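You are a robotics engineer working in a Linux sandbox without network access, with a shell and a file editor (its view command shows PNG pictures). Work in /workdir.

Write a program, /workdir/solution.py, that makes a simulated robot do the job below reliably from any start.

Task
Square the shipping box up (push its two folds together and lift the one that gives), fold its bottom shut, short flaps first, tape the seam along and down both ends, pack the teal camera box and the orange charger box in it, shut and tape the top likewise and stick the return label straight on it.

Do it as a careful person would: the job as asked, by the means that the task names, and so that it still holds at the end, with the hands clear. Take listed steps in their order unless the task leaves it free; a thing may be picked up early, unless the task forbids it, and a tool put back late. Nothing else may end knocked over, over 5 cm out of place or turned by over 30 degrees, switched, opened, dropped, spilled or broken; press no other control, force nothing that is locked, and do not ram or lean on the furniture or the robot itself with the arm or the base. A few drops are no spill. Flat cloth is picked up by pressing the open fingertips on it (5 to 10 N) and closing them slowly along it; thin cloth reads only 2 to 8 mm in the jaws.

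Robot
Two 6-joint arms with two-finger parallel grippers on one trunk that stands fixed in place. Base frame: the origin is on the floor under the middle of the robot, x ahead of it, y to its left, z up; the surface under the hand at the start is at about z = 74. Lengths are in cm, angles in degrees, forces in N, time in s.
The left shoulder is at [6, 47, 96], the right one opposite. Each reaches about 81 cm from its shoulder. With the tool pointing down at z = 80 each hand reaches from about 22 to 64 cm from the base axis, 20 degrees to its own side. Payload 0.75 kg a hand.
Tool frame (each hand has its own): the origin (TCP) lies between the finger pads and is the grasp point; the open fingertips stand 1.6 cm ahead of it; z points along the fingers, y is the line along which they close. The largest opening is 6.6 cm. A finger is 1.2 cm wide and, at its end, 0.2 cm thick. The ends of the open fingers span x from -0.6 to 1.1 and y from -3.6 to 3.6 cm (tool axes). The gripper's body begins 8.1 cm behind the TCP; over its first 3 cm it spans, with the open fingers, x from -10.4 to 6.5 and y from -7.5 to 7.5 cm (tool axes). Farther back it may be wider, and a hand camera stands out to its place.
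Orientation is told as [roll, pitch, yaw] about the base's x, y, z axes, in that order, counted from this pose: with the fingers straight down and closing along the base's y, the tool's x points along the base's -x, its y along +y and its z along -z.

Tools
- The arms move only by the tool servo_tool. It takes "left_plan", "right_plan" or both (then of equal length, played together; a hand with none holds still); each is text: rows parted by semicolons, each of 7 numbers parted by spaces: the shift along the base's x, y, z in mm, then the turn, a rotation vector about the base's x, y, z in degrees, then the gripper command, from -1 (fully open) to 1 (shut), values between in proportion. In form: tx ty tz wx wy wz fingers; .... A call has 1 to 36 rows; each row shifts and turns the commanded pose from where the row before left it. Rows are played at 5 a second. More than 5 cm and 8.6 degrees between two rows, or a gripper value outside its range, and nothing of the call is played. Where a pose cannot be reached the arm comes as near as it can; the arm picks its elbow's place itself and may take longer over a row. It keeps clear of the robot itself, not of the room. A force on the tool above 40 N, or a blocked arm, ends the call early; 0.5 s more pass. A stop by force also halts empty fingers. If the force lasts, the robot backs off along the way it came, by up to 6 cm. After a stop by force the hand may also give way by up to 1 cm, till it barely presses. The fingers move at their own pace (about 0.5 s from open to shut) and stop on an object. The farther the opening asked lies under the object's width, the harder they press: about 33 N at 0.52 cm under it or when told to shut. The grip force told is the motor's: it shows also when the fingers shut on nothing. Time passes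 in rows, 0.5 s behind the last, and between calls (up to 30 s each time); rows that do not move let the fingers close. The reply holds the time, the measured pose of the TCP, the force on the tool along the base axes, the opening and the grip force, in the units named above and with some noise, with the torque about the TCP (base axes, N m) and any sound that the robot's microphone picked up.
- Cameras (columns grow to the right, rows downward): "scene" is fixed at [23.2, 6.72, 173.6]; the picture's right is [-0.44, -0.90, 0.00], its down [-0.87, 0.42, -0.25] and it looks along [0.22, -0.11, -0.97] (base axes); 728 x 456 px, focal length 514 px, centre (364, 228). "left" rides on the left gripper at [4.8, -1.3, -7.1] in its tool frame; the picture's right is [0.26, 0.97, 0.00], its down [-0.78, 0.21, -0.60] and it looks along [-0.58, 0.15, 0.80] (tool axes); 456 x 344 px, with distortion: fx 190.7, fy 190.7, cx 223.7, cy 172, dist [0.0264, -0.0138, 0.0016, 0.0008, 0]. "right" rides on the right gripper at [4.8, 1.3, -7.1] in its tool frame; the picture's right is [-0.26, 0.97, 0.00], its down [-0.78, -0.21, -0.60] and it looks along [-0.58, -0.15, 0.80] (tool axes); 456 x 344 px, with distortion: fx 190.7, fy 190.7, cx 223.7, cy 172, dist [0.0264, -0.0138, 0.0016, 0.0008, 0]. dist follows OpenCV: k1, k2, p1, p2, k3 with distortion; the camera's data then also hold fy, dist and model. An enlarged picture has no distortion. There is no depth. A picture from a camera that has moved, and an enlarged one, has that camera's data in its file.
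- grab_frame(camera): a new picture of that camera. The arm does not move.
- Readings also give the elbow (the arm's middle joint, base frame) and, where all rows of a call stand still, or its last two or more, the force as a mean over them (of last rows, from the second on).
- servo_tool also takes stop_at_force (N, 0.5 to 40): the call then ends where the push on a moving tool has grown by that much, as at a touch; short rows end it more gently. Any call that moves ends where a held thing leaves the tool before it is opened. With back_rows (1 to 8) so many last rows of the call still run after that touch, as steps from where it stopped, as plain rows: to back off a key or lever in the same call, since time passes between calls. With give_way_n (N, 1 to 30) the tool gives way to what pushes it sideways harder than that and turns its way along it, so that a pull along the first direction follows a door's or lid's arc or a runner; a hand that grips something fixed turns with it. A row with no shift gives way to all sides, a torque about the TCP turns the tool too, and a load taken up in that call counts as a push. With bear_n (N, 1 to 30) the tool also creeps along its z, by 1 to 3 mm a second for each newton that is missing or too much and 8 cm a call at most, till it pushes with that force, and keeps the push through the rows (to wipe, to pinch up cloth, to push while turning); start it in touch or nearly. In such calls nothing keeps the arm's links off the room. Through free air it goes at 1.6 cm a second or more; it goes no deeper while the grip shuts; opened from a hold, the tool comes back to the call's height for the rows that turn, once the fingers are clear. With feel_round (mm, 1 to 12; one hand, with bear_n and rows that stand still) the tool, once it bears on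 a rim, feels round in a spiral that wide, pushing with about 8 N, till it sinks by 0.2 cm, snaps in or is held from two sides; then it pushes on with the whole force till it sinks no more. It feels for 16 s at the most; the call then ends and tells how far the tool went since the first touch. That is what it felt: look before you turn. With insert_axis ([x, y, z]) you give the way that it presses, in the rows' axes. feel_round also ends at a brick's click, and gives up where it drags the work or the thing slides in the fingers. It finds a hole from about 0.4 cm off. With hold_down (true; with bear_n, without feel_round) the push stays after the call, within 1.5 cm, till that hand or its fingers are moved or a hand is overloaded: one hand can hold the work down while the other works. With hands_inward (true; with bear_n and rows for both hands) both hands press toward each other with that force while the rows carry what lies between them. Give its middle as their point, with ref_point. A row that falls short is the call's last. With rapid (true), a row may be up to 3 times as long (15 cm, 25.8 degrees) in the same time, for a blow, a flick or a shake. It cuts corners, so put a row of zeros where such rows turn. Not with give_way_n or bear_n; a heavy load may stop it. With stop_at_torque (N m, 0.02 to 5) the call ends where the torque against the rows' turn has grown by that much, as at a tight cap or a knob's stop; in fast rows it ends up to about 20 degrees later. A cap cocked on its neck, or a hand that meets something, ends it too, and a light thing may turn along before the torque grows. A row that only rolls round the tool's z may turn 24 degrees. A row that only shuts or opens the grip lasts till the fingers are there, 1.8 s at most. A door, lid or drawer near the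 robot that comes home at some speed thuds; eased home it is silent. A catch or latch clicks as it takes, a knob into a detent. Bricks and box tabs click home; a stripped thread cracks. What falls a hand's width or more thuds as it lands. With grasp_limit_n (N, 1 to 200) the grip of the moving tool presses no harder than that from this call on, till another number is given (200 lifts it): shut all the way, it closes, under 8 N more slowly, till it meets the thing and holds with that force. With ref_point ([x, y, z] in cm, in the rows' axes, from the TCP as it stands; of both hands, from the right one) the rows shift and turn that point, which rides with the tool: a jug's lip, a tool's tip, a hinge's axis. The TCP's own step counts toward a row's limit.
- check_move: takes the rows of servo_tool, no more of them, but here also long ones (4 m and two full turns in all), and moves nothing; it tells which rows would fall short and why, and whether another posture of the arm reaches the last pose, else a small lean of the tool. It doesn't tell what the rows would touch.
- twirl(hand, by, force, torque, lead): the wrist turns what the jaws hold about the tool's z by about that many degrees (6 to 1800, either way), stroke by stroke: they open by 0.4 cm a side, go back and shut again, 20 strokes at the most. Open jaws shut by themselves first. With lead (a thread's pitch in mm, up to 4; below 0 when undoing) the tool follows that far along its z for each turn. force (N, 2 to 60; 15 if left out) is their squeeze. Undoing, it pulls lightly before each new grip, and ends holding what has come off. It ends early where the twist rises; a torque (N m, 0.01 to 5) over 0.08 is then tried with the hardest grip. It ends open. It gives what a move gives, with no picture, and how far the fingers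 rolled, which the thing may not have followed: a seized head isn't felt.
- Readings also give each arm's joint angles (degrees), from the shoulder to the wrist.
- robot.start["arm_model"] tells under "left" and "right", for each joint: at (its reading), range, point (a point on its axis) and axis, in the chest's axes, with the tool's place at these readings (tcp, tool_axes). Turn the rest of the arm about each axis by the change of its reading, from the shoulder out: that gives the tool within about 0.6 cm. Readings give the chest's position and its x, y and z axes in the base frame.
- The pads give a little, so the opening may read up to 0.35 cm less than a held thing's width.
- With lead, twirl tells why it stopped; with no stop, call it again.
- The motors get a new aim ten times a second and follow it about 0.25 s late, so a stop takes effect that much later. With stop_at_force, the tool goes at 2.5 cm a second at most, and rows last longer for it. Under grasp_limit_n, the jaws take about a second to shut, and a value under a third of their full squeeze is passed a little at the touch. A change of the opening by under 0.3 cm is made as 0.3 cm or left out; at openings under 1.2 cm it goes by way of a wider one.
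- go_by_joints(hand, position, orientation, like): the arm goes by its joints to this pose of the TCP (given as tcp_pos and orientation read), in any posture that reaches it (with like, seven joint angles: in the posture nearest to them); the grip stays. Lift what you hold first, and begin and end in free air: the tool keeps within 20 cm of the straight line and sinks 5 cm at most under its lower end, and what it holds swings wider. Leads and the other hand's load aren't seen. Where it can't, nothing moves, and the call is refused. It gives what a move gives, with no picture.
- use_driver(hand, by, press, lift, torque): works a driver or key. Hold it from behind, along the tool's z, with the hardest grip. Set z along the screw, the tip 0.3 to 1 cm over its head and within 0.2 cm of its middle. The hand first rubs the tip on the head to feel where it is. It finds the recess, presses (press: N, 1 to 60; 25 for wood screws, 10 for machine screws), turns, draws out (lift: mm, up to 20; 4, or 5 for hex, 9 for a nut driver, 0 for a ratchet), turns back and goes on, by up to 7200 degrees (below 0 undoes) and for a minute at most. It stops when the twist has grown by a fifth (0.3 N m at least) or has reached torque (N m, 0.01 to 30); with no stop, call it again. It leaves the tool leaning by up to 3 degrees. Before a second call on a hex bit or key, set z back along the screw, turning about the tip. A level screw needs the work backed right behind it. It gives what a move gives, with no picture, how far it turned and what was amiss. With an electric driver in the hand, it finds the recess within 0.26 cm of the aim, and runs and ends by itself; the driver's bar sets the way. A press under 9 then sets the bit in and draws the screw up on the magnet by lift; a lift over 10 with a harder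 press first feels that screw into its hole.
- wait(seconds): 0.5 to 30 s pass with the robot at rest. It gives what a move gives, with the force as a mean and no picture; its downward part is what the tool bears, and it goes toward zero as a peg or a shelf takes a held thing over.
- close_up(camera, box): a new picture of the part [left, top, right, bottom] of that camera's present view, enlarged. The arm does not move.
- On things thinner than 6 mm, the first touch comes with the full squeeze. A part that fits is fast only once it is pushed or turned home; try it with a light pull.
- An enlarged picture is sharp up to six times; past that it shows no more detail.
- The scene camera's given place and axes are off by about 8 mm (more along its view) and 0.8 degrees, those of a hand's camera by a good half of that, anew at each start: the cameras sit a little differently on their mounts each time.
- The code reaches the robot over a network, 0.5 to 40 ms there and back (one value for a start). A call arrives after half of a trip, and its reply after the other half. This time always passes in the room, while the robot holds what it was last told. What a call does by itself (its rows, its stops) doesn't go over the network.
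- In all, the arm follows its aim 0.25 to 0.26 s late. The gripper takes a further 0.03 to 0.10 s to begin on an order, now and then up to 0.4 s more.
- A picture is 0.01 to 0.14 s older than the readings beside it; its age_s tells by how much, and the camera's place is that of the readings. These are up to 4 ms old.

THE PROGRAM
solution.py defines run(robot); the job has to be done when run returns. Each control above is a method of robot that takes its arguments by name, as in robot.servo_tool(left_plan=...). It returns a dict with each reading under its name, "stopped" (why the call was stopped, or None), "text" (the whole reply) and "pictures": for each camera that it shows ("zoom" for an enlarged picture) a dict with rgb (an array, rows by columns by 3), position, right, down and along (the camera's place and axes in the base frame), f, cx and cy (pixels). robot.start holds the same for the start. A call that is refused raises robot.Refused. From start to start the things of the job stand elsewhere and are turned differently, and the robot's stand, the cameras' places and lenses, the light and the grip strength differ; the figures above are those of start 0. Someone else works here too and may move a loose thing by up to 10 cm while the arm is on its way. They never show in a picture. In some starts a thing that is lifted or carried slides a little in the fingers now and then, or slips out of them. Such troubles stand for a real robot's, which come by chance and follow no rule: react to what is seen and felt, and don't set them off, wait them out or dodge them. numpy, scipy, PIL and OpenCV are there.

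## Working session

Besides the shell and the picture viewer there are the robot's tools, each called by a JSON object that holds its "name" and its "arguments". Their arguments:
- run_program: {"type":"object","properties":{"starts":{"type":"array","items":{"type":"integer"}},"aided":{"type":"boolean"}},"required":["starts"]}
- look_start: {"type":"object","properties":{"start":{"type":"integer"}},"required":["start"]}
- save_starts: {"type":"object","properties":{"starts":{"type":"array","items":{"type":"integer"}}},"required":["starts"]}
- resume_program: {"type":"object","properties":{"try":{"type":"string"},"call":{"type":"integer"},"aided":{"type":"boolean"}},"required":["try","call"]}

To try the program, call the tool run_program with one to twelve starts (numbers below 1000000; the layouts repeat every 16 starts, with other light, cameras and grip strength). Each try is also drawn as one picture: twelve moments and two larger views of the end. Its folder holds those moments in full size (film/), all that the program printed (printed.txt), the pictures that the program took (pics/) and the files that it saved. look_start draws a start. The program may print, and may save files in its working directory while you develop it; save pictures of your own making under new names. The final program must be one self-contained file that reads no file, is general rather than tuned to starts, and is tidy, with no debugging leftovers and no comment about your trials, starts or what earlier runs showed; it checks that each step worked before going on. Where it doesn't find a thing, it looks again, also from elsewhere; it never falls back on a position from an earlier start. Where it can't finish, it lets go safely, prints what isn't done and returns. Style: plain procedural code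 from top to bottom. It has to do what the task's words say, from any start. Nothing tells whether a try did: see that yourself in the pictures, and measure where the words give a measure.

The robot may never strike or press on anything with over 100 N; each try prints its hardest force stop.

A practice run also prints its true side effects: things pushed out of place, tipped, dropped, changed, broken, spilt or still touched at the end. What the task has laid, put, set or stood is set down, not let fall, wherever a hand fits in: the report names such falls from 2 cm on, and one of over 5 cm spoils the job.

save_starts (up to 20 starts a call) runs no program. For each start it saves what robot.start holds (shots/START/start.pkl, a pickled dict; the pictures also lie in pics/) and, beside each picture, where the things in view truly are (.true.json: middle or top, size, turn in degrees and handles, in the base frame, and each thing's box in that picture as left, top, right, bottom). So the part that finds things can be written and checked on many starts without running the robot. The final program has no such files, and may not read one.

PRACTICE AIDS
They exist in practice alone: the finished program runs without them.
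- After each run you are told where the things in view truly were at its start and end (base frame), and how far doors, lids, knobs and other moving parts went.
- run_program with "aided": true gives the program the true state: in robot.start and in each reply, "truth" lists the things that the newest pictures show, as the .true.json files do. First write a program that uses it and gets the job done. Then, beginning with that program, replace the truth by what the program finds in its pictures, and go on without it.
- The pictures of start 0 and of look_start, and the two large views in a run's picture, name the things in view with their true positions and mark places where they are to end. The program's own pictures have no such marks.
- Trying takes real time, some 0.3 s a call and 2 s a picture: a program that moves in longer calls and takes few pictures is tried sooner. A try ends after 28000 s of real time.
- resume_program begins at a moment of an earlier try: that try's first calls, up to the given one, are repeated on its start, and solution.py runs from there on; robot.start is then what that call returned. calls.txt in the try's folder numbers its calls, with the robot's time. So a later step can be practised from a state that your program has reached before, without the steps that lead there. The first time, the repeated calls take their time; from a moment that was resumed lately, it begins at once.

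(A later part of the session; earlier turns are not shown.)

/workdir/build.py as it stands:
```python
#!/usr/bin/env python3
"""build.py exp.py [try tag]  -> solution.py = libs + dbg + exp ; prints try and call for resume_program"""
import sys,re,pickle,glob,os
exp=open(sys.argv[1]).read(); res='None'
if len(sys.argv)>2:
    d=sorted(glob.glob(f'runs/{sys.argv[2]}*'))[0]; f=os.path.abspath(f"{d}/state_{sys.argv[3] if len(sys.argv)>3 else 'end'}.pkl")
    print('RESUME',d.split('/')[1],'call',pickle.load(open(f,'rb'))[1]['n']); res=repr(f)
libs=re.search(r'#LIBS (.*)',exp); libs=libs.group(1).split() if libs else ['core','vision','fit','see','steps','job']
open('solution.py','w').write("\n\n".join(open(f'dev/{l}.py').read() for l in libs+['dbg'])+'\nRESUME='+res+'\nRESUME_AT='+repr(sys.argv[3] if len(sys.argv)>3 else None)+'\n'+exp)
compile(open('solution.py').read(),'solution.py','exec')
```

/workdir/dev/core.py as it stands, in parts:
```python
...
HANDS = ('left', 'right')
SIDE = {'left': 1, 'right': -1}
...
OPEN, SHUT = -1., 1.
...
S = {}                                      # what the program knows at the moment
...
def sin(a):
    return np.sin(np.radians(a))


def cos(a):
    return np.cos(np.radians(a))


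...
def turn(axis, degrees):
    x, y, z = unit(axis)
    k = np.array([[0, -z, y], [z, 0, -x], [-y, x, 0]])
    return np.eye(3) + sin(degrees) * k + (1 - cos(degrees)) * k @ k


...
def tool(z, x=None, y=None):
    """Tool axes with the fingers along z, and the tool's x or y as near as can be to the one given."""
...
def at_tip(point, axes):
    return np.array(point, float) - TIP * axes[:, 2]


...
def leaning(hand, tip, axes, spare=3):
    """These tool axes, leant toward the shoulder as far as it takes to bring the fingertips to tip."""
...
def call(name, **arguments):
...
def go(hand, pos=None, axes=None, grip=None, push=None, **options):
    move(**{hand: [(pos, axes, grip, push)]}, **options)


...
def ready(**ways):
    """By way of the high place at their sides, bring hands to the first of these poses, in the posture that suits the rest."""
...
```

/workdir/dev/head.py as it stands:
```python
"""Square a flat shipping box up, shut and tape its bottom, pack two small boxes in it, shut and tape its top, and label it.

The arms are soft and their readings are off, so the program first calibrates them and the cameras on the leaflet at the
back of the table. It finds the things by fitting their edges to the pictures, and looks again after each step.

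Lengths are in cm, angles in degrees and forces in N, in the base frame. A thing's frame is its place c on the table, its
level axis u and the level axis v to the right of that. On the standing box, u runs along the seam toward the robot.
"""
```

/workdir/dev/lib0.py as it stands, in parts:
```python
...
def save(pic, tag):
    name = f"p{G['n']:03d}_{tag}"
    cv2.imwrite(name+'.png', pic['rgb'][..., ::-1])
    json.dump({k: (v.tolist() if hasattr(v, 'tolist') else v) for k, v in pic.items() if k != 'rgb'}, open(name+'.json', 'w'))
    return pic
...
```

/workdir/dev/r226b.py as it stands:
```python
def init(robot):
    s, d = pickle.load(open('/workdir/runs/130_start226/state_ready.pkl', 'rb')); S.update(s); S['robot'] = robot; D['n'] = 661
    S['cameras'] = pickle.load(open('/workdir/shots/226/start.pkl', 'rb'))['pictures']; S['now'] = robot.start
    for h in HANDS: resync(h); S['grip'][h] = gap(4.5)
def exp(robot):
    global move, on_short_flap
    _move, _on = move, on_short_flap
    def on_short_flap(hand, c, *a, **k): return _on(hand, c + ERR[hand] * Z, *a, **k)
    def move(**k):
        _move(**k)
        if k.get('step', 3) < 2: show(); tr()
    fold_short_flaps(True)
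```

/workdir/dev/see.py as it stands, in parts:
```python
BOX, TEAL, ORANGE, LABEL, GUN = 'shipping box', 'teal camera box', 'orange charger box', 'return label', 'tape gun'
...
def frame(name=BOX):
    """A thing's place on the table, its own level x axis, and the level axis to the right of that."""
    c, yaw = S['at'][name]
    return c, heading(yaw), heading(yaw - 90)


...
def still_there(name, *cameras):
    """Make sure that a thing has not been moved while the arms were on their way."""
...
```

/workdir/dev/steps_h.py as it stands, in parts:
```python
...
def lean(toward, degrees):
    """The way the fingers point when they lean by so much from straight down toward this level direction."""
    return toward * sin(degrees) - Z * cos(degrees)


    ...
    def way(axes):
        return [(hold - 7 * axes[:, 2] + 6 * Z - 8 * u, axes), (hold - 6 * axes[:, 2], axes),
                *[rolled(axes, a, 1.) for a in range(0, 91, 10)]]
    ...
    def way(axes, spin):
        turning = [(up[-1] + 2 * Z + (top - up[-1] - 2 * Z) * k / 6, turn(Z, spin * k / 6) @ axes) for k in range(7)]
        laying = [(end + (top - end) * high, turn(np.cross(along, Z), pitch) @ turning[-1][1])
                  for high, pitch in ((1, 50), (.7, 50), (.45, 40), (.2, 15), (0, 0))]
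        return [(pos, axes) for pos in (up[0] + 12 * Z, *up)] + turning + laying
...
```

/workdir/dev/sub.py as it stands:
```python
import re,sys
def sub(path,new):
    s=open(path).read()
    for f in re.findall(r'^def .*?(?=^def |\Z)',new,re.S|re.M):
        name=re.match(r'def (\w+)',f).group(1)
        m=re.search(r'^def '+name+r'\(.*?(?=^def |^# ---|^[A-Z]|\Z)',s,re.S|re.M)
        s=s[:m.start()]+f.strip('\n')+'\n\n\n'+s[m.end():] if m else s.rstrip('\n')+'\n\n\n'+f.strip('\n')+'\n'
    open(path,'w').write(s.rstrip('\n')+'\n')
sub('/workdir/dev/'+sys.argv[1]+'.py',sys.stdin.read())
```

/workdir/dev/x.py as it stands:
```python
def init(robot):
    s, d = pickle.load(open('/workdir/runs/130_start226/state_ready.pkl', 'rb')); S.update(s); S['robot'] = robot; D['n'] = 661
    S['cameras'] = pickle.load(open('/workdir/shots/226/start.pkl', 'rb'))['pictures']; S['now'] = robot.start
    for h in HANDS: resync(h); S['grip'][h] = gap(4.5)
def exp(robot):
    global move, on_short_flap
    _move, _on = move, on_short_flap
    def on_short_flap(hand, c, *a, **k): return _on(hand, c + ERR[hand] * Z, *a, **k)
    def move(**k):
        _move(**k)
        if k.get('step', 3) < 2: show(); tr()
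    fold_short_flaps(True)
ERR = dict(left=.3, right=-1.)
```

{"name": "resume_program", "arguments": {"try": "128_start226", "call": 661, "aided": true}}

```text
start 226: the program ran to its end; ended at 1264 s after 13 calls; force stops 0; side effects: parcel right top is still touched; parcel front top is still touched; parcel back top is still touched; picture: runs/131_start226/film.png
truly, at the start (base frame, cm): shipping box middle [46.9, -13.6, 74.2], turned -74.0 degrees; teal camera box middle [41.2, 13.5, 76.1], turned 98.0 degrees; shipping box inside top [42.6, -14.8, 82.3], turned -74.0 degrees; orange charger box middle [32.4, 10.2, 75.7], turned 99.0 degrees; return label middle [51.9, 14.9, 81.5], turned -114.0 degrees; shipping box left bottom flap middle [37.7, -13.1, 74.8], turned to 0.0 degrees (shut 90.0, open 0.0); shipping box front bottom flap middle [38.1, -16.1, 74.2], turned to 0.0 degrees (shut 90.0, open 0.0); shipping box left wall middle [46.1, -10.7, 74.8], turned to 2.0 degrees (shut 90.0, open 0.0); shipping box back bottom flap middle [42.5, -31.5, 75.1], turned to 0.0 degrees (shut 90.0, open 0.0); shipping box back wall middle [51.3, -28.9, 75.1], turned to 178.0 degrees (shut 90.0, open 0.0); shipping box left top flap middle [54.5, -8.2, 74.8], turned to 0.0 degrees (shut 90.0, open 0.0); shipping box front top flap middle [55.7, -11.0, 74.2], turned to 0.0 degrees (shut 90.0, open 0.0); label feeder middle [54.2, 13.9, 77.7], turned -114.0 degrees; shipping box back top flap middle [60.1, -26.4, 75.1], turned to 0.0 degrees (shut 90.0, open 0.0)
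truly, at the end (base frame, cm): shipping box middle [29.4, -18.5, 80.0], turned 164.0 degrees; teal camera box middle [26.5, -10.6, 76.7], turned 77.0 degrees; shipping box inside top [32.7, -10.6, 76.4], turned 164.0 degrees; orange charger box middle [32.9, -11.7, 78.0], turned 75.0 degrees; return label middle [51.9, 14.9, 81.5], turned -114.0 degrees; shipping box back wall middle [33.4, -2.7, 81.2], turned to 90.4 degrees (shut 90.0, open 0.0); shipping box back bottom flap middle [33.8, -6.6, 76.1], turned to 90.1 degrees (shut 90.0, open 0.0); shipping box left bottom flap middle [39.3, -12.5, 78.1], turned to 89.8 degrees (shut 90.0, open 0.0); shipping box left wall middle [41.7, -13.5, 83.7], turned to 89.6 degrees (shut 90.0, open 0.0); shipping box back top flap middle [32.0, 0.4, 88.7], turned to -51.8 degrees (shut 90.0, open 0.0); shipping box left top flap middle [39.3, -13.5, 92.1], turned to -0.9 degrees (shut 90.0, open 0.0); shipping box front bottom flap middle [31.8, -14.6, 75.5], turned to 90.1 degrees (shut 90.0, open 0.0); shipping box right top flap middle [22.0, -8.5, 85.3], turned to 53.2 degrees (shut 90.0, open 0.0); shipping box right bottom flap middle [26.1, -8.7, 74.2], turned to 89.8 degrees (shut 90.0, open 0.0); shipping box right wall middle [21.0, -7.6, 77.5], turned to 89.6 degrees (shut 90.0, open 0.0); shipping box front top flap middle [26.4, -20.2, 88.3], turned to -26.4 degrees (shut 90.0, open 0.0)
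truly, parts that move: shipping box left bottom flap turns from 90 (shut) to 0 (open) degrees: 0 at the start, 0 to 89.8 on the way, 89.8 at the end; shipping box front bottom flap turns from 90 (shut) to 0 (open) degrees: 0 at the start, 0 to 90.1 on the way, 90.1 at the end; shipping box left wall turns from 90 (shut) to 0 (open) degrees: 2 at the start, 2 to 89.6 on the way, 89.6 at the end; shipping box back bottom flap turns from 90 (shut) to 0 (open) degrees: 0 at the start, 0 to 90.1 on the way, 90.1 at the end; shipping box back wall turns from 90 (shut) to 0 (open) degrees: 178 at the start, 90.4 to 178 on the way, 90.4 at the end; shipping box left top flap turns from 90 (shut) to 0 (open) degrees: 0 at the start, -10.7 to 3.8 on the way, -0.9 at the end; shipping box front top flap turns from 90 (shut) to 0 (open) degrees: 0 at the start, -26.6 to 0 on the way, -26.4 at the end; shipping box back top flap turns from 90 (shut) to 0 (open) degrees: 0 at the start, -51.8 to 0 on the way, -51.8 at the end
```

```bash
cd /workdir; cat $(ls -d runs/*_start226 | tail -1)/log.txt | sed 's/b[FKLR]=90 //g; s/w[KLR]=[0-9]* *//g' | cut -c1-150
```

```text
[667] L p=31.3 -6.3 93.1 e=0.7 0.4 0.4 eR=-0 0 1 F=-5 18 -2 w=0.0
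[667] R p=56.8 -10.6 91.2 e=-0.1 0.3 0.2 eR=0 -0 0 F=4 3 2 w=0.0
[667] T c=42.4 -18.9 79.2 yaw=174 tilt=90 tF=-27 tK=-26 tR=1 
[668] L p=36.7 -5.9 91.3 e=2.1 1.2 -0.0 eR=0 0 2 F=-6 17 -1 w=0.0
[668] R p=52.3 -9.8 88.2 e=-0.8 0.5 -1.6 eR=-1 1 1 F=12 7 -3 w=0.0
[668] T c=38.4 -18.2 79.2 yaw=175 tilt=90 tF=-26 tK=-26 tL=4 tR=15 
[669] L p=37.9 -6.6 86.7 e=1.5 0.7 0.7 eR=-1 -0 1 F=5 -8 11 w=0.0
[669] R p=49.9 -9.8 84.6 e=-0.1 -0.1 -0.5 eR=-0 0 0 F=-20 -14 -0 w=0.0
[669] T c=36.1 -17.9 79.8 yaw=175 tilt=90 tF=-26 tK=-26 tL=1 tR=18 
[670] L p=38.9 -6.6 87.3 e=3.2 0.7 3.8 eR=-3 -2 2 F=10 -8 29 w=0.0
[670] R p=54.2 -10.9 83.4 e=2.2 -1.3 3.3 eR=2 -3 -1 F=-6 -11 28 w=0.0
[670] T c=36.4 -17.9 79.2 yaw=175 tilt=90 tF=-26 tK=-26 tL=-9 tR=15 
[672] L p=35.9 -7.6 85.1 e=0.1 -0.3 1.6 eR=-1 -1 -1 F=1 -6 14 w=0.0
[672] R p=51.9 -10.2 94.7 e=0.2 -0.1 -1.2 eR=-0 1 -0 F=18 12 2 w=0.0
[672] T c=31.6 -18.5 80.6 yaw=169 tilt=87 tF=-26 tK=-41 tL=-1 tR=45 
real 47
```

```bash
cd /workdir && python3 dev/sub.py steps <<'E'
def on_short_flap(hand, c, u, rim, a, off=0., hold=False, low=0.):
    """The pose and push of a hand whose shut fingertips bear on its short flap at angle a, or stand off it.

    A hand that is to hold the flap ends near the hinge and leant back, out of the long flaps' way."""
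    out = SIDE[hand] * u
    if hold:
        a = min(a, 124)
        radius, slant = np.interp(a, (0, 40, 100), (6.2, 5.8, 4.3)) - low, np.interp(a, (0, 100), (30, 44))
    else:
        radius = np.interp(a, (0, 40), (6.4, 5.2) if hand == 'left' else (6.6, 5.5))
        slant = np.interp(a, (0, 90, 150), (30, 22, 0) if hand == 'left' else (8, 12, 0))
    outer = out * cos(a) + Z * sin(a)
    tip = c + 11.2 * out + (2.5 + .7 * hold) * np.cross(u, Z) + (rim - .3) * Z + radius * (Z * cos(a) - out * sin(a)) + (.6 + off) * outer
    axes = tool(lean(-out, slant), x=-out)
    if hand == 'right':
        axes = turn(u, -np.interp(a, (0, 80, 120), (28, 12, 0))) @ axes
    axes = leaning(hand, tip, axes)
    return at_tip(tip, axes), axes, None, -outer * (0 if off else np.interp(a, (0, 12, 40, 90), (2, 6, 5.5, 3)))


def fold_short_flaps(hold):
    """Push both short flaps in at once, so far down into the box that they spring back to about level.

    With hold, the far flap is first creased while the left fingertips, low on the near flap, keep the box from sliding;
    the near flap meets what is packed, and the left hand stays on it."""
    (c, u, _), rim, flaps = frame(), S['box']['rim'], S['box']['flaps']
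    first, lead = dict(zip(HANDS, np.clip(flaps[1::2], 0, 90))), dict.fromkeys(HANDS, (0, 20, 50))
    angles = range(0, 151, 10)

    def at(hand, a, off=0., low=0.):
        a = max(a, first[hand], np.interp(a, (0, 20, 50), lead[hand]))
        return on_short_flap(hand, c, u, rim, a, off, hold and hand == 'left', low)
    ready(**{hand: [(at(hand, 0, 4)[0] + 3 * Z, at(hand, 0, 7)[1])] + [at(hand, a) for a in angles] for hand in HANDS})
    still_there(BOX)
    move(**{hand: [(*at(hand, 0, 4)[:2], SHUT), at(hand, 0, 1, 3 * hold)] for hand in HANDS}, step=1.5)
    if hold:
        move(left=[at('left', first['left'] + a, 0, 3) for a in (0, 6, 8, 8, 8, 0)],
             right=[at('right', a) for a in (0, 10, 20, 32, 45)] + [at('right', 25, .1)], step=.7)
        lead['right'] = 25, 42, 50
        move(left=[at('left', 0, 1, 3), at('left', 0, 1)], step=1.)
    for part in (angles[:4], angles[4:10], angles[10:]):
        move(**{hand: [at(hand, a) for a in part] for hand in HANDS}, step=.7)
    S['box']['flaps'] = (flaps[0], 96, flaps[2], 96)
    call('wait', seconds=20)
    move(**{hand: [at(hand, a, .1) for a in (140, 120, 100, 90)] + [at(hand, 90, 6), at(hand, 80, 10)]
            for hand in HANDS[hold:]}, step=1.5)
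    if hold:
        go('left', push=-11 * Z)
E
(cat dev/r226b.py; echo "ERR = dict(left=.3, right=-1.)") > dev/x.py; python3 build.py dev/x.py
```

```text
(no output)
```

{"name": "resume_program", "arguments": {"try": "128_start226", "call": 661, "aided": true}}

```text
start 226: the program ran to its end; ended at 1269 s after 15 calls; force stops 0; side effects: parcel right top is still touched; picture: runs/132_start226/film.png
truly, at the start (base frame, cm): shipping box middle [46.9, -13.6, 74.2], turned -74.0 degrees; teal camera box middle [41.2, 13.5, 76.1], turned 98.0 degrees; shipping box inside top [42.6, -14.8, 82.3], turned -74.0 degrees; orange charger box middle [32.4, 10.2, 75.7], turned 99.0 degrees; return label middle [51.9, 14.9, 81.5], turned -114.0 degrees; shipping box left bottom flap middle [37.7, -13.1, 74.8], turned to 0.0 degrees (shut 90.0, open 0.0); shipping box front bottom flap middle [38.1, -16.1, 74.2], turned to 0.0 degrees (shut 90.0, open 0.0); shipping box left wall middle [46.1, -10.7, 74.8], turned to 2.0 degrees (shut 90.0, open 0.0); shipping box back bottom flap middle [42.5, -31.5, 75.1], turned to 0.0 degrees (shut 90.0, open 0.0); shipping box back wall middle [51.3, -28.9, 75.1], turned to 178.0 degrees (shut 90.0, open 0.0); shipping box left top flap middle [54.5, -8.2, 74.8], turned to 0.0 degrees (shut 90.0, open 0.0); shipping box front top flap middle [55.7, -11.0, 74.2], turned to 0.0 degrees (shut 90.0, open 0.0); label feeder middle [54.2, 13.9, 77.7], turned -114.0 degrees; shipping box back top flap middle [60.1, -26.4, 75.1], turned to 0.0 degrees (shut 90.0, open 0.0)
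truly, at the end (base frame, cm): shipping box middle [42.0, -18.9, 79.3], turned 174.0 degrees; teal camera box middle [37.3, -11.6, 76.8], turned 86.0 degrees; shipping box inside top [42.9, -10.7, 74.8], turned 174.0 degrees; orange charger box middle [44.1, -11.6, 76.3], turned 85.0 degrees; return label middle [51.9, 14.9, 81.5], turned -114.0 degrees; shipping box right top flap middle [35.3, -9.9, 82.1], turned to 117.0 degrees (shut 90.0, open 0.0); shipping box right wall middle [31.7, -9.5, 79.2], turned to 89.5 degrees (shut 90.0, open 0.0); shipping box right bottom flap middle [35.8, -9.9, 74.5], turned to 89.7 degrees (shut 90.0, open 0.0); shipping box back wall middle [43.7, -2.6, 79.2], turned to 90.5 degrees (shut 90.0, open 0.0); shipping box back top flap middle [43.9, -0.8, 87.9], turned to -26.4 degrees (shut 90.0, open 0.0); shipping box left top flap middle [49.9, -11.5, 83.6], turned to 94.6 degrees (shut 90.0, open 0.0); shipping box back bottom flap middle [43.2, -6.6, 74.2], turned to 89.9 degrees (shut 90.0, open 0.0); shipping box front bottom flap middle [42.5, -14.8, 74.2], turned to 89.9 degrees (shut 90.0, open 0.0); shipping box front top flap middle [41.8, -20.7, 88.0], turned to -26.4 degrees (shut 90.0, open 0.0); shipping box left wall middle [54.0, -11.9, 79.3], turned to 89.5 degrees (shut 90.0, open 0.0); shipping box left bottom flap middle [49.9, -11.5, 74.6], turned to 89.7 degrees (shut 90.0, open 0.0)
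truly, parts that move: shipping box left bottom flap turns from 90 (shut) to 0 (open) degrees: 0 at the start, 0 to 89.7 on the way, 89.7 at the end; shipping box front bottom flap turns from 90 (shut) to 0 (open) degrees: 0 at the start, 0 to 90 on the way, 89.9 at the end; shipping box left wall turns from 90 (shut) to 0 (open) degrees: 2 at the start, 2 to 89.6 on the way, 89.5 at the end; shipping box back bottom flap turns from 90 (shut) to 0 (open) degrees: 0 at the start, 0 to 90 on the way, 89.9 at the end; shipping box back wall turns from 90 (shut) to 0 (open) degrees: 178 at the start, 90.4 to 178 on the way, 90.5 at the end; shipping box left top flap turns from 90 (shut) to 0 (open) degrees: 0 at the start, -0.1 to 155.3 on the way, 94.6 at the end; shipping box front top flap turns from 90 (shut) to 0 (open) degrees: 0 at the start, -26.6 to 0 on the way, -26.4 at the end; shipping box back top flap turns from 90 (shut) to 0 (open) degrees: 0 at the start, -38.6 to 0 on the way, -26.4 at the end
```

```bash
cd /workdir; cat $(ls -d runs/*_start226 | tail -1)/log.txt | sed 's/b[FKLR]=90 //g; s/w[KLR]=[0-9]* *//g' | cut -c1-150
```

```text
[667] L p=31.2 -6.5 89.3 e=0.6 0.3 0.4 eR=0 0 0 F=-6 16 0 w=0.0
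[667] R p=56.9 -10.9 91.2 e=0.0 0.0 0.2 eR=0 -0 -0 F=-4 -2 1 w=0.0
[667] T c=42.5 -18.9 79.2 yaw=174 tilt=90 tF=-27 tK=-26 tR=2 
[668] L p=31.8 -6.8 89.1 e=0.2 0.1 0.2 eR=-0 -0 -0 F=2 -12 -1 w=0.0
[668] R p=53.7 -10.8 89.6 e=0.2 -0.5 -0.5 eR=-0 0 -0 F=-12 -7 -2 w=0.0
[668] T c=42.6 -18.9 79.2 yaw=174 tilt=90 tF=-26 tK=-26 tL=34 tR=7 
[669] L p=31.0 -6.2 91.1 e=0.4 0.5 -0.7 eR=1 0 0 F=0 -1 -6 w=0.0
[669] R p=53.8 -10.8 89.6 e=0.2 -0.5 -0.5 eR=-0 0 -0 F=-9 -6 -1 w=0.0
[669] T c=42.6 -18.9 79.2 yaw=174 tilt=90 tF=-26 tK=-26 tL=33 tR=1 
[670] L p=34.8 -6.9 91.3 e=0.3 0.2 0.2 eR=-0 -0 0 F=-7 9 3 w=0.0
[670] R p=52.0 -10.6 87.8 e=-0.0 -0.5 -1.0 eR=-1 1 -0 F=22 12 3 w=0.0
[670] T c=42.2 -19.1 79.2 yaw=173 tilt=90 tF=-26 tK=-26 tL=61 tR=31 
[671] L p=37.3 -6.8 86.4 e=0.9 0.6 0.3 eR=0 -0 0 F=2 -4 6 w=0.0
[671] R p=50.7 -10.5 85.1 e=0.7 -0.9 -0.0 eR=0 -0 -1 F=-14 -10 4 w=0.0
[671] T c=41.7 -19.1 79.2 yaw=173 tilt=90 tF=-26 tK=-26 tL=100 tR=80 
[672] L p=36.5 -6.7 83.8 e=0.8 0.5 0.2 eR=0 0 1 F=2 -1 7 w=0.0
[672] R p=51.7 -9.6 80.3 e=-0.3 -0.0 0.1 eR=0 0 0 F=-4 -2 8 w=0.0
[672] T c=41.7 -19.1 79.3 yaw=173 tilt=90 tF=-26 tK=-38 tL=154 tR=108 
[674] L p=36.4 -6.7 83.3 e=0.6 0.6 -0.2 eR=0 0 0 F=2 1 4 w=0.0
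[674] R p=51.8 -10.7 94.6 e=0.0 -0.6 -1.3 eR=-1 1 0 F=11 8 -2 w=0.0
[674] T c=42.0 -18.9 79.3 yaw=174 tilt=90 tF=-26 tK=-26 tL=95 tR=113 
real 58
```

```bash
cd /workdir && (cat dev/r226b.py; echo "ERR = dict(left=-.9, right=.6)") > dev/x.py; python3 build.py dev/x.py
```

```text
(no output)
```

{"name": "resume_program", "arguments": {"try": "128_start226", "call": 661, "aided": true}}

```text
start 226: the program ran to its end; ended at 1269 s after 15 calls; force stops 0; side effects: parcel right top is still touched; picture: runs/133_start226/film.png
truly, at the start (base frame, cm): shipping box middle [46.9, -13.6, 74.2], turned -74.0 degrees; teal camera box middle [41.2, 13.5, 76.1], turned 98.0 degrees; shipping box inside top [42.6, -14.8, 82.3], turned -74.0 degrees; orange charger box middle [32.4, 10.2, 75.7], turned 99.0 degrees; return label middle [51.9, 14.9, 81.5], turned -114.0 degrees; shipping box left bottom flap middle [37.7, -13.1, 74.8], turned to 0.0 degrees (shut 90.0, open 0.0); shipping box front bottom flap middle [38.1, -16.1, 74.2], turned to 0.0 degrees (shut 90.0, open 0.0); shipping box left wall middle [46.1, -10.7, 74.8], turned to 2.0 degrees (shut 90.0, open 0.0); shipping box back bottom flap middle [42.5, -31.5, 75.1], turned to 0.0 degrees (shut 90.0, open 0.0); shipping box back wall middle [51.3, -28.9, 75.1], turned to 178.0 degrees (shut 90.0, open 0.0); shipping box left top flap middle [54.5, -8.2, 74.8], turned to 0.0 degrees (shut 90.0, open 0.0); shipping box front top flap middle [55.7, -11.0, 74.2], turned to 0.0 degrees (shut 90.0, open 0.0); label feeder middle [54.2, 13.9, 77.7], turned -114.0 degrees; shipping box back top flap middle [60.1, -26.4, 75.1], turned to 0.0 degrees (shut 90.0, open 0.0)
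truly, at the end (base frame, cm): shipping box middle [42.4, -19.1, 79.2], turned 172.0 degrees; teal camera box middle [38.0, -11.7, 76.8], turned 84.0 degrees; shipping box inside top [43.5, -11.0, 74.8], turned 172.0 degrees; orange charger box middle [44.7, -11.8, 76.3], turned 83.0 degrees; return label middle [51.9, 14.9, 81.5], turned -114.0 degrees; shipping box right top flap middle [36.0, -9.9, 82.1], turned to 115.9 degrees (shut 90.0, open 0.0); shipping box right wall middle [32.4, -9.4, 79.2], turned to 89.5 degrees (shut 90.0, open 0.0); shipping box right bottom flap middle [36.4, -10.0, 74.5], turned to 89.7 degrees (shut 90.0, open 0.0); shipping box back wall middle [44.5, -2.8, 79.2], turned to 90.5 degrees (shut 90.0, open 0.0); shipping box back top flap middle [44.8, -1.0, 87.9], turned to -26.4 degrees (shut 90.0, open 0.0); shipping box back bottom flap middle [44.0, -6.9, 74.2], turned to 90.0 degrees (shut 90.0, open 0.0); shipping box left top flap middle [50.5, -11.9, 84.1], turned to 87.2 degrees (shut 90.0, open 0.0); shipping box front bottom flap middle [43.0, -15.0, 74.2], turned to 90.0 degrees (shut 90.0, open 0.0); shipping box front top flap middle [42.1, -20.9, 88.0], turned to -26.5 degrees (shut 90.0, open 0.0); shipping box left bottom flap middle [50.5, -12.0, 74.5], turned to 89.7 degrees (shut 90.0, open 0.0); shipping box left wall middle [54.6, -12.5, 79.2], turned to 89.5 degrees (shut 90.0, open 0.0)
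truly, parts that move: shipping box left bottom flap turns from 90 (shut) to 0 (open) degrees: 0 at the start, 0 to 89.7 on the way, 89.7 at the end; shipping box front bottom flap turns from 90 (shut) to 0 (open) degrees: 0 at the start, 0 to 90 on the way, 90 at the end; shipping box left wall turns from 90 (shut) to 0 (open) degrees: 2 at the start, 2 to 89.6 on the way, 89.5 at the end; shipping box back bottom flap turns from 90 (shut) to 0 (open) degrees: 0 at the start, 0 to 90 on the way, 90 at the end; shipping box back wall turns from 90 (shut) to 0 (open) degrees: 178 at the start, 90.4 to 178 on the way, 90.5 at the end; shipping box left top flap turns from 90 (shut) to 0 (open) degrees: 0 at the start, -0.1 to 143.6 on the way, 87.2 at the end; shipping box front top flap turns from 90 (shut) to 0 (open) degrees: 0 at the start, -26.6 to 0 on the way, -26.5 at the end; shipping box back top flap turns from 90 (shut) to 0 (open) degrees: 0 at the start, -30.1 to 0 on the way, -26.4 at the end
```

```bash
cd /workdir; cat $(ls -d runs/*_start226 | tail -1)/log.txt | sed 's/b[FKLR]=90 //g; s/w[KLR]=[0-9]* *//g' | cut -c1-150; sed -n '/^def holding_label/,/^def room_for/p' dev/steps.py dev/job.py | head -60; sed -n '/^def label_waits/,/^def table_edge/p' dev/see.py
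```

```text
[667] L p=31.2 -6.4 88.2 e=0.6 0.3 0.5 eR=-0 0 0 F=-6 15 0 w=0.0
[667] R p=56.8 -10.9 93.2 e=-0.0 -0.0 0.7 eR=0 -0 -0 F=-22 -10 -2 w=0.0
[667] T c=42.5 -18.9 79.2 yaw=174 tilt=90 tF=-26 tK=-26 tR=1 
[668] L p=31.7 -6.8 87.9 e=0.1 0.0 0.3 eR=-0 -0 -0 F=0 -4 -2 w=0.0
[668] R p=53.9 -10.6 91.7 e=0.4 -0.2 -0.1 eR=0 -0 -0 F=-21 -11 -2 w=0.0
[668] T c=42.7 -18.9 79.2 yaw=173 tilt=90 tF=-26 tK=-26 tL=25 tR=4 
[669] L p=31.0 -6.2 90.0 e=0.4 0.5 -0.7 eR=1 0 0 F=1 -2 -7 w=0.0
[669] R p=53.9 -10.6 91.7 e=0.4 -0.2 -0.0 eR=0 -0 -0 F=-19 -11 -2 w=0.0
[669] T c=42.7 -18.9 79.2 yaw=173 tilt=90 tF=-26 tK=-26 tL=25 tR=1 
[670] L p=34.5 -6.9 90.0 e=0.0 0.2 0.2 eR=-0 0 -0 F=-9 12 3 w=0.0
[670] R p=51.9 -10.6 89.2 e=-0.1 -0.4 -1.3 eR=-1 1 -0 F=23 12 2 w=0.0
[670] T c=42.4 -19.1 79.2 yaw=172 tilt=90 tF=-26 tK=-26 tL=53 tR=30 
[671] L p=37.0 -7.1 85.3 e=0.6 0.3 0.4 eR=-0 -0 -0 F=2 -5 7 w=0.0
[671] R p=50.4 -10.3 86.6 e=0.3 -0.7 -0.2 eR=-0 -0 -0 F=-17 -12 2 w=0.0
[671] T c=42.3 -19.1 79.2 yaw=172 tilt=90 tF=-26 tK=-26 tL=81 tR=92 
[672] L p=37.1 -6.6 83.1 e=1.3 0.6 0.7 eR=0 -1 -0 F=5 -8 11 w=0.0
[672] R p=51.7 -9.7 81.4 e=-0.2 -0.1 -0.4 eR=-0 0 0 F=3 4 5 w=0.0
[672] T c=42.4 -19.1 79.2 yaw=172 tilt=90 tF=-26 tK=-30 tL=142 tR=116 
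[674] L p=37.1 -6.7 83.1 e=1.3 0.6 0.7 eR=0 -1 -0 F=3 -3 10 w=0.0
[674] R p=51.9 -10.5 96.5 e=0.2 -0.4 -1.0 eR=-1 1 -0 F=14 9 1 w=0.0
[674] T c=42.4 -19.1 79.2 yaw=172 tilt=90 tF=-26 tK=-26 tL=87 tR=116 
real 56
def holding_label(tip, along, tilt, roll):
    """The left hand's pose with its fingertips at tip on a label that leaves them toward along, sloping down by tilt."""
    ahead = along * cos(tilt) - Z * sin(tilt)
    normal = along * sin(tilt) + Z * cos(tilt)
    axes = tool(turn(normal, -24) @ ahead, y=roll * normal)
    return at_tip(tip, axes), axes


def take_label():
    """Pinch the label where it overhangs the feeder and peel it off; gives the hand's roll."""
    (g, along, _), (c, u, v) = frame(LABEL), frame()
    tab = g + 7.5 * Z - 4.1 * along
    peel = ((7, 8), (4, 0), (0, 0), (1, 4.5), (2, 10), (6, 16))
    ways = {roll: [holding_label(tab - back * along + up * Z, along, 25, roll) for back, up in peel]
            + [holding_label(c + 2 * u - 4 * v + up * Z, -u, tilt, roll) for up, tilt in ((23, 25), (13, 40))] for roll in (1, -1)}
    roll = max(ways, key=lambda roll: posture('left', ways[roll])[1])
    way = ways[roll]
    ready(left=way)
    move(left=[(*way[1], gap(3.5))], step=2)
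    still_there(LABEL, 'scene', 'left')
    move(left=[way[2]], step=.6)
    set_grip('left', SHUT, 4)
    move(left=way[3:6], step=.7)
    return roll


def stick_label(roll):
    """Lay the label on the right long flap, far end first, pin it there, let go of it and pat it down."""
    c, u, v = frame()
    middle, axes = c + (UPRIGHT + .2) * Z - 4.2 * v, tool(lean(unit(v + .3 * u), 35), x=-Z)
    held = lambda s, up, tilt=40: holding_label(middle + s * u + up * Z, -u, tilt, roll)
    on = lambda s, across, up=0., push=0.: (at_tip(middle + s * u + across * v + (up + .2) * Z, axes), axes, SHUT, -push * Z)
    ready(right=[on(-4, -6, 12), on(-5, 0), on(5, 0)])
    move(left=[held(1.2, 12, 25)], step=1.5, twist=4)
    if label_waits():
        raise Amiss('the label has not come off its feeder')
    move(left=[held(1.2, 6.3, 28), held(2, 5, 30), held(2.7, 3.7, 35), held(3.3, 2.5)], step=.4, twist=2)
    move(right=[on(-4.3, 0, 2), on(-4.3, 0), on(-4.3, 0, 0, 5)], step=1)
    set_grip('left', gap(1.5))
    move(left=[held(7, 3.5), held(11, 8)], step=.5)
    park('left')
    move(right=[on(-4.3, 0), on(-4.3, 0, 1.5)], step=.7)
    for across in (0, 2.3, -2.3):
        move(right=[on(s, across, up, push) for s in np.linspace(-4.6, 4.6, 3 if across else 5)
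                    for up, push in ((1.5, 0), (0, 0), (0, 8), (0, 8), (0, 8), (0, 0), (1.5, 0))], step=.8)
    shift('right', 8 * Z - 5 * v)
FLAT_HEADINGS = (96, 90, 84)


# ---------------------------------------------------------------- places for the work

def room_for(wish, yaws, clear, borne, wrists=()):
def label_waits():
    """Tell whether the white label shows on its dark feeder."""
    c, u, _ = frame(LABEL)
    for shots in views(middle_of(LABEL), RADIUS[LABEL], ('scene',), ()):
        lights = np.concatenate([colours(shot, c + 2 * u + 7.5 * Z + grid(3, .5))[:, 0] - table_shade(shot)[0] for shot in shots])
        if np.isfinite(lights).sum() > 15:
            return bool(np.nanmedian(lights) > -.15)
    return None


def label_on_box():
    """By how many degrees the label is seen to lie askew on the box; None where it doesn't show there."""
    c, u, v = frame()
    middle, sheet = c - 4.2 * v, shaped(label_sheet(S['box']['rim'] + .2))
    for shots in views(middle_of(BOX), RADIUS[BOX], CAMERAS, HANDS):
        _, yaw, clear, _ = locate(shots, sheet, middle, bearing(u), 5, 35)
        if clear > ENOUGH[LABEL] + .1:
            return abs(yaw - bearing(u))
    return None


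def table_edge(shots, c, out):
```

```bash
cd /workdir && ./bk i && python3 final.py && python3 - <<'E'
from PIL import Image
import glob
ims=[]
for s in (227,229,232,233,236):
    i=Image.open(f'runs/128_start{s}/film.png').convert('RGB')
    ims.append(i.crop((180,680,460,920)).resize((420,360),Image.LANCZOS))
    z=sorted(glob.glob(f'runs/128_start{s}/pics/*_zoom.png'),key=lambda f:int(f.split('/')[-1].split('_')[0]))
    for f in z[-3:]:
        j=Image.open(f).convert('RGB'); ims.append(j.resize((int(j.width*360/j.height),360)).crop((0,0,480,360)))
M=Image.new('RGB',(4*480,5*360))
for k,i in enumerate(ims): M.paste(i,((k%4)*480,(k//4)*360))
M.resize((1600,1500)).save('pics/m.png')
E
```

```text
lines 2145 unused [] twice set()
imports unused []
```

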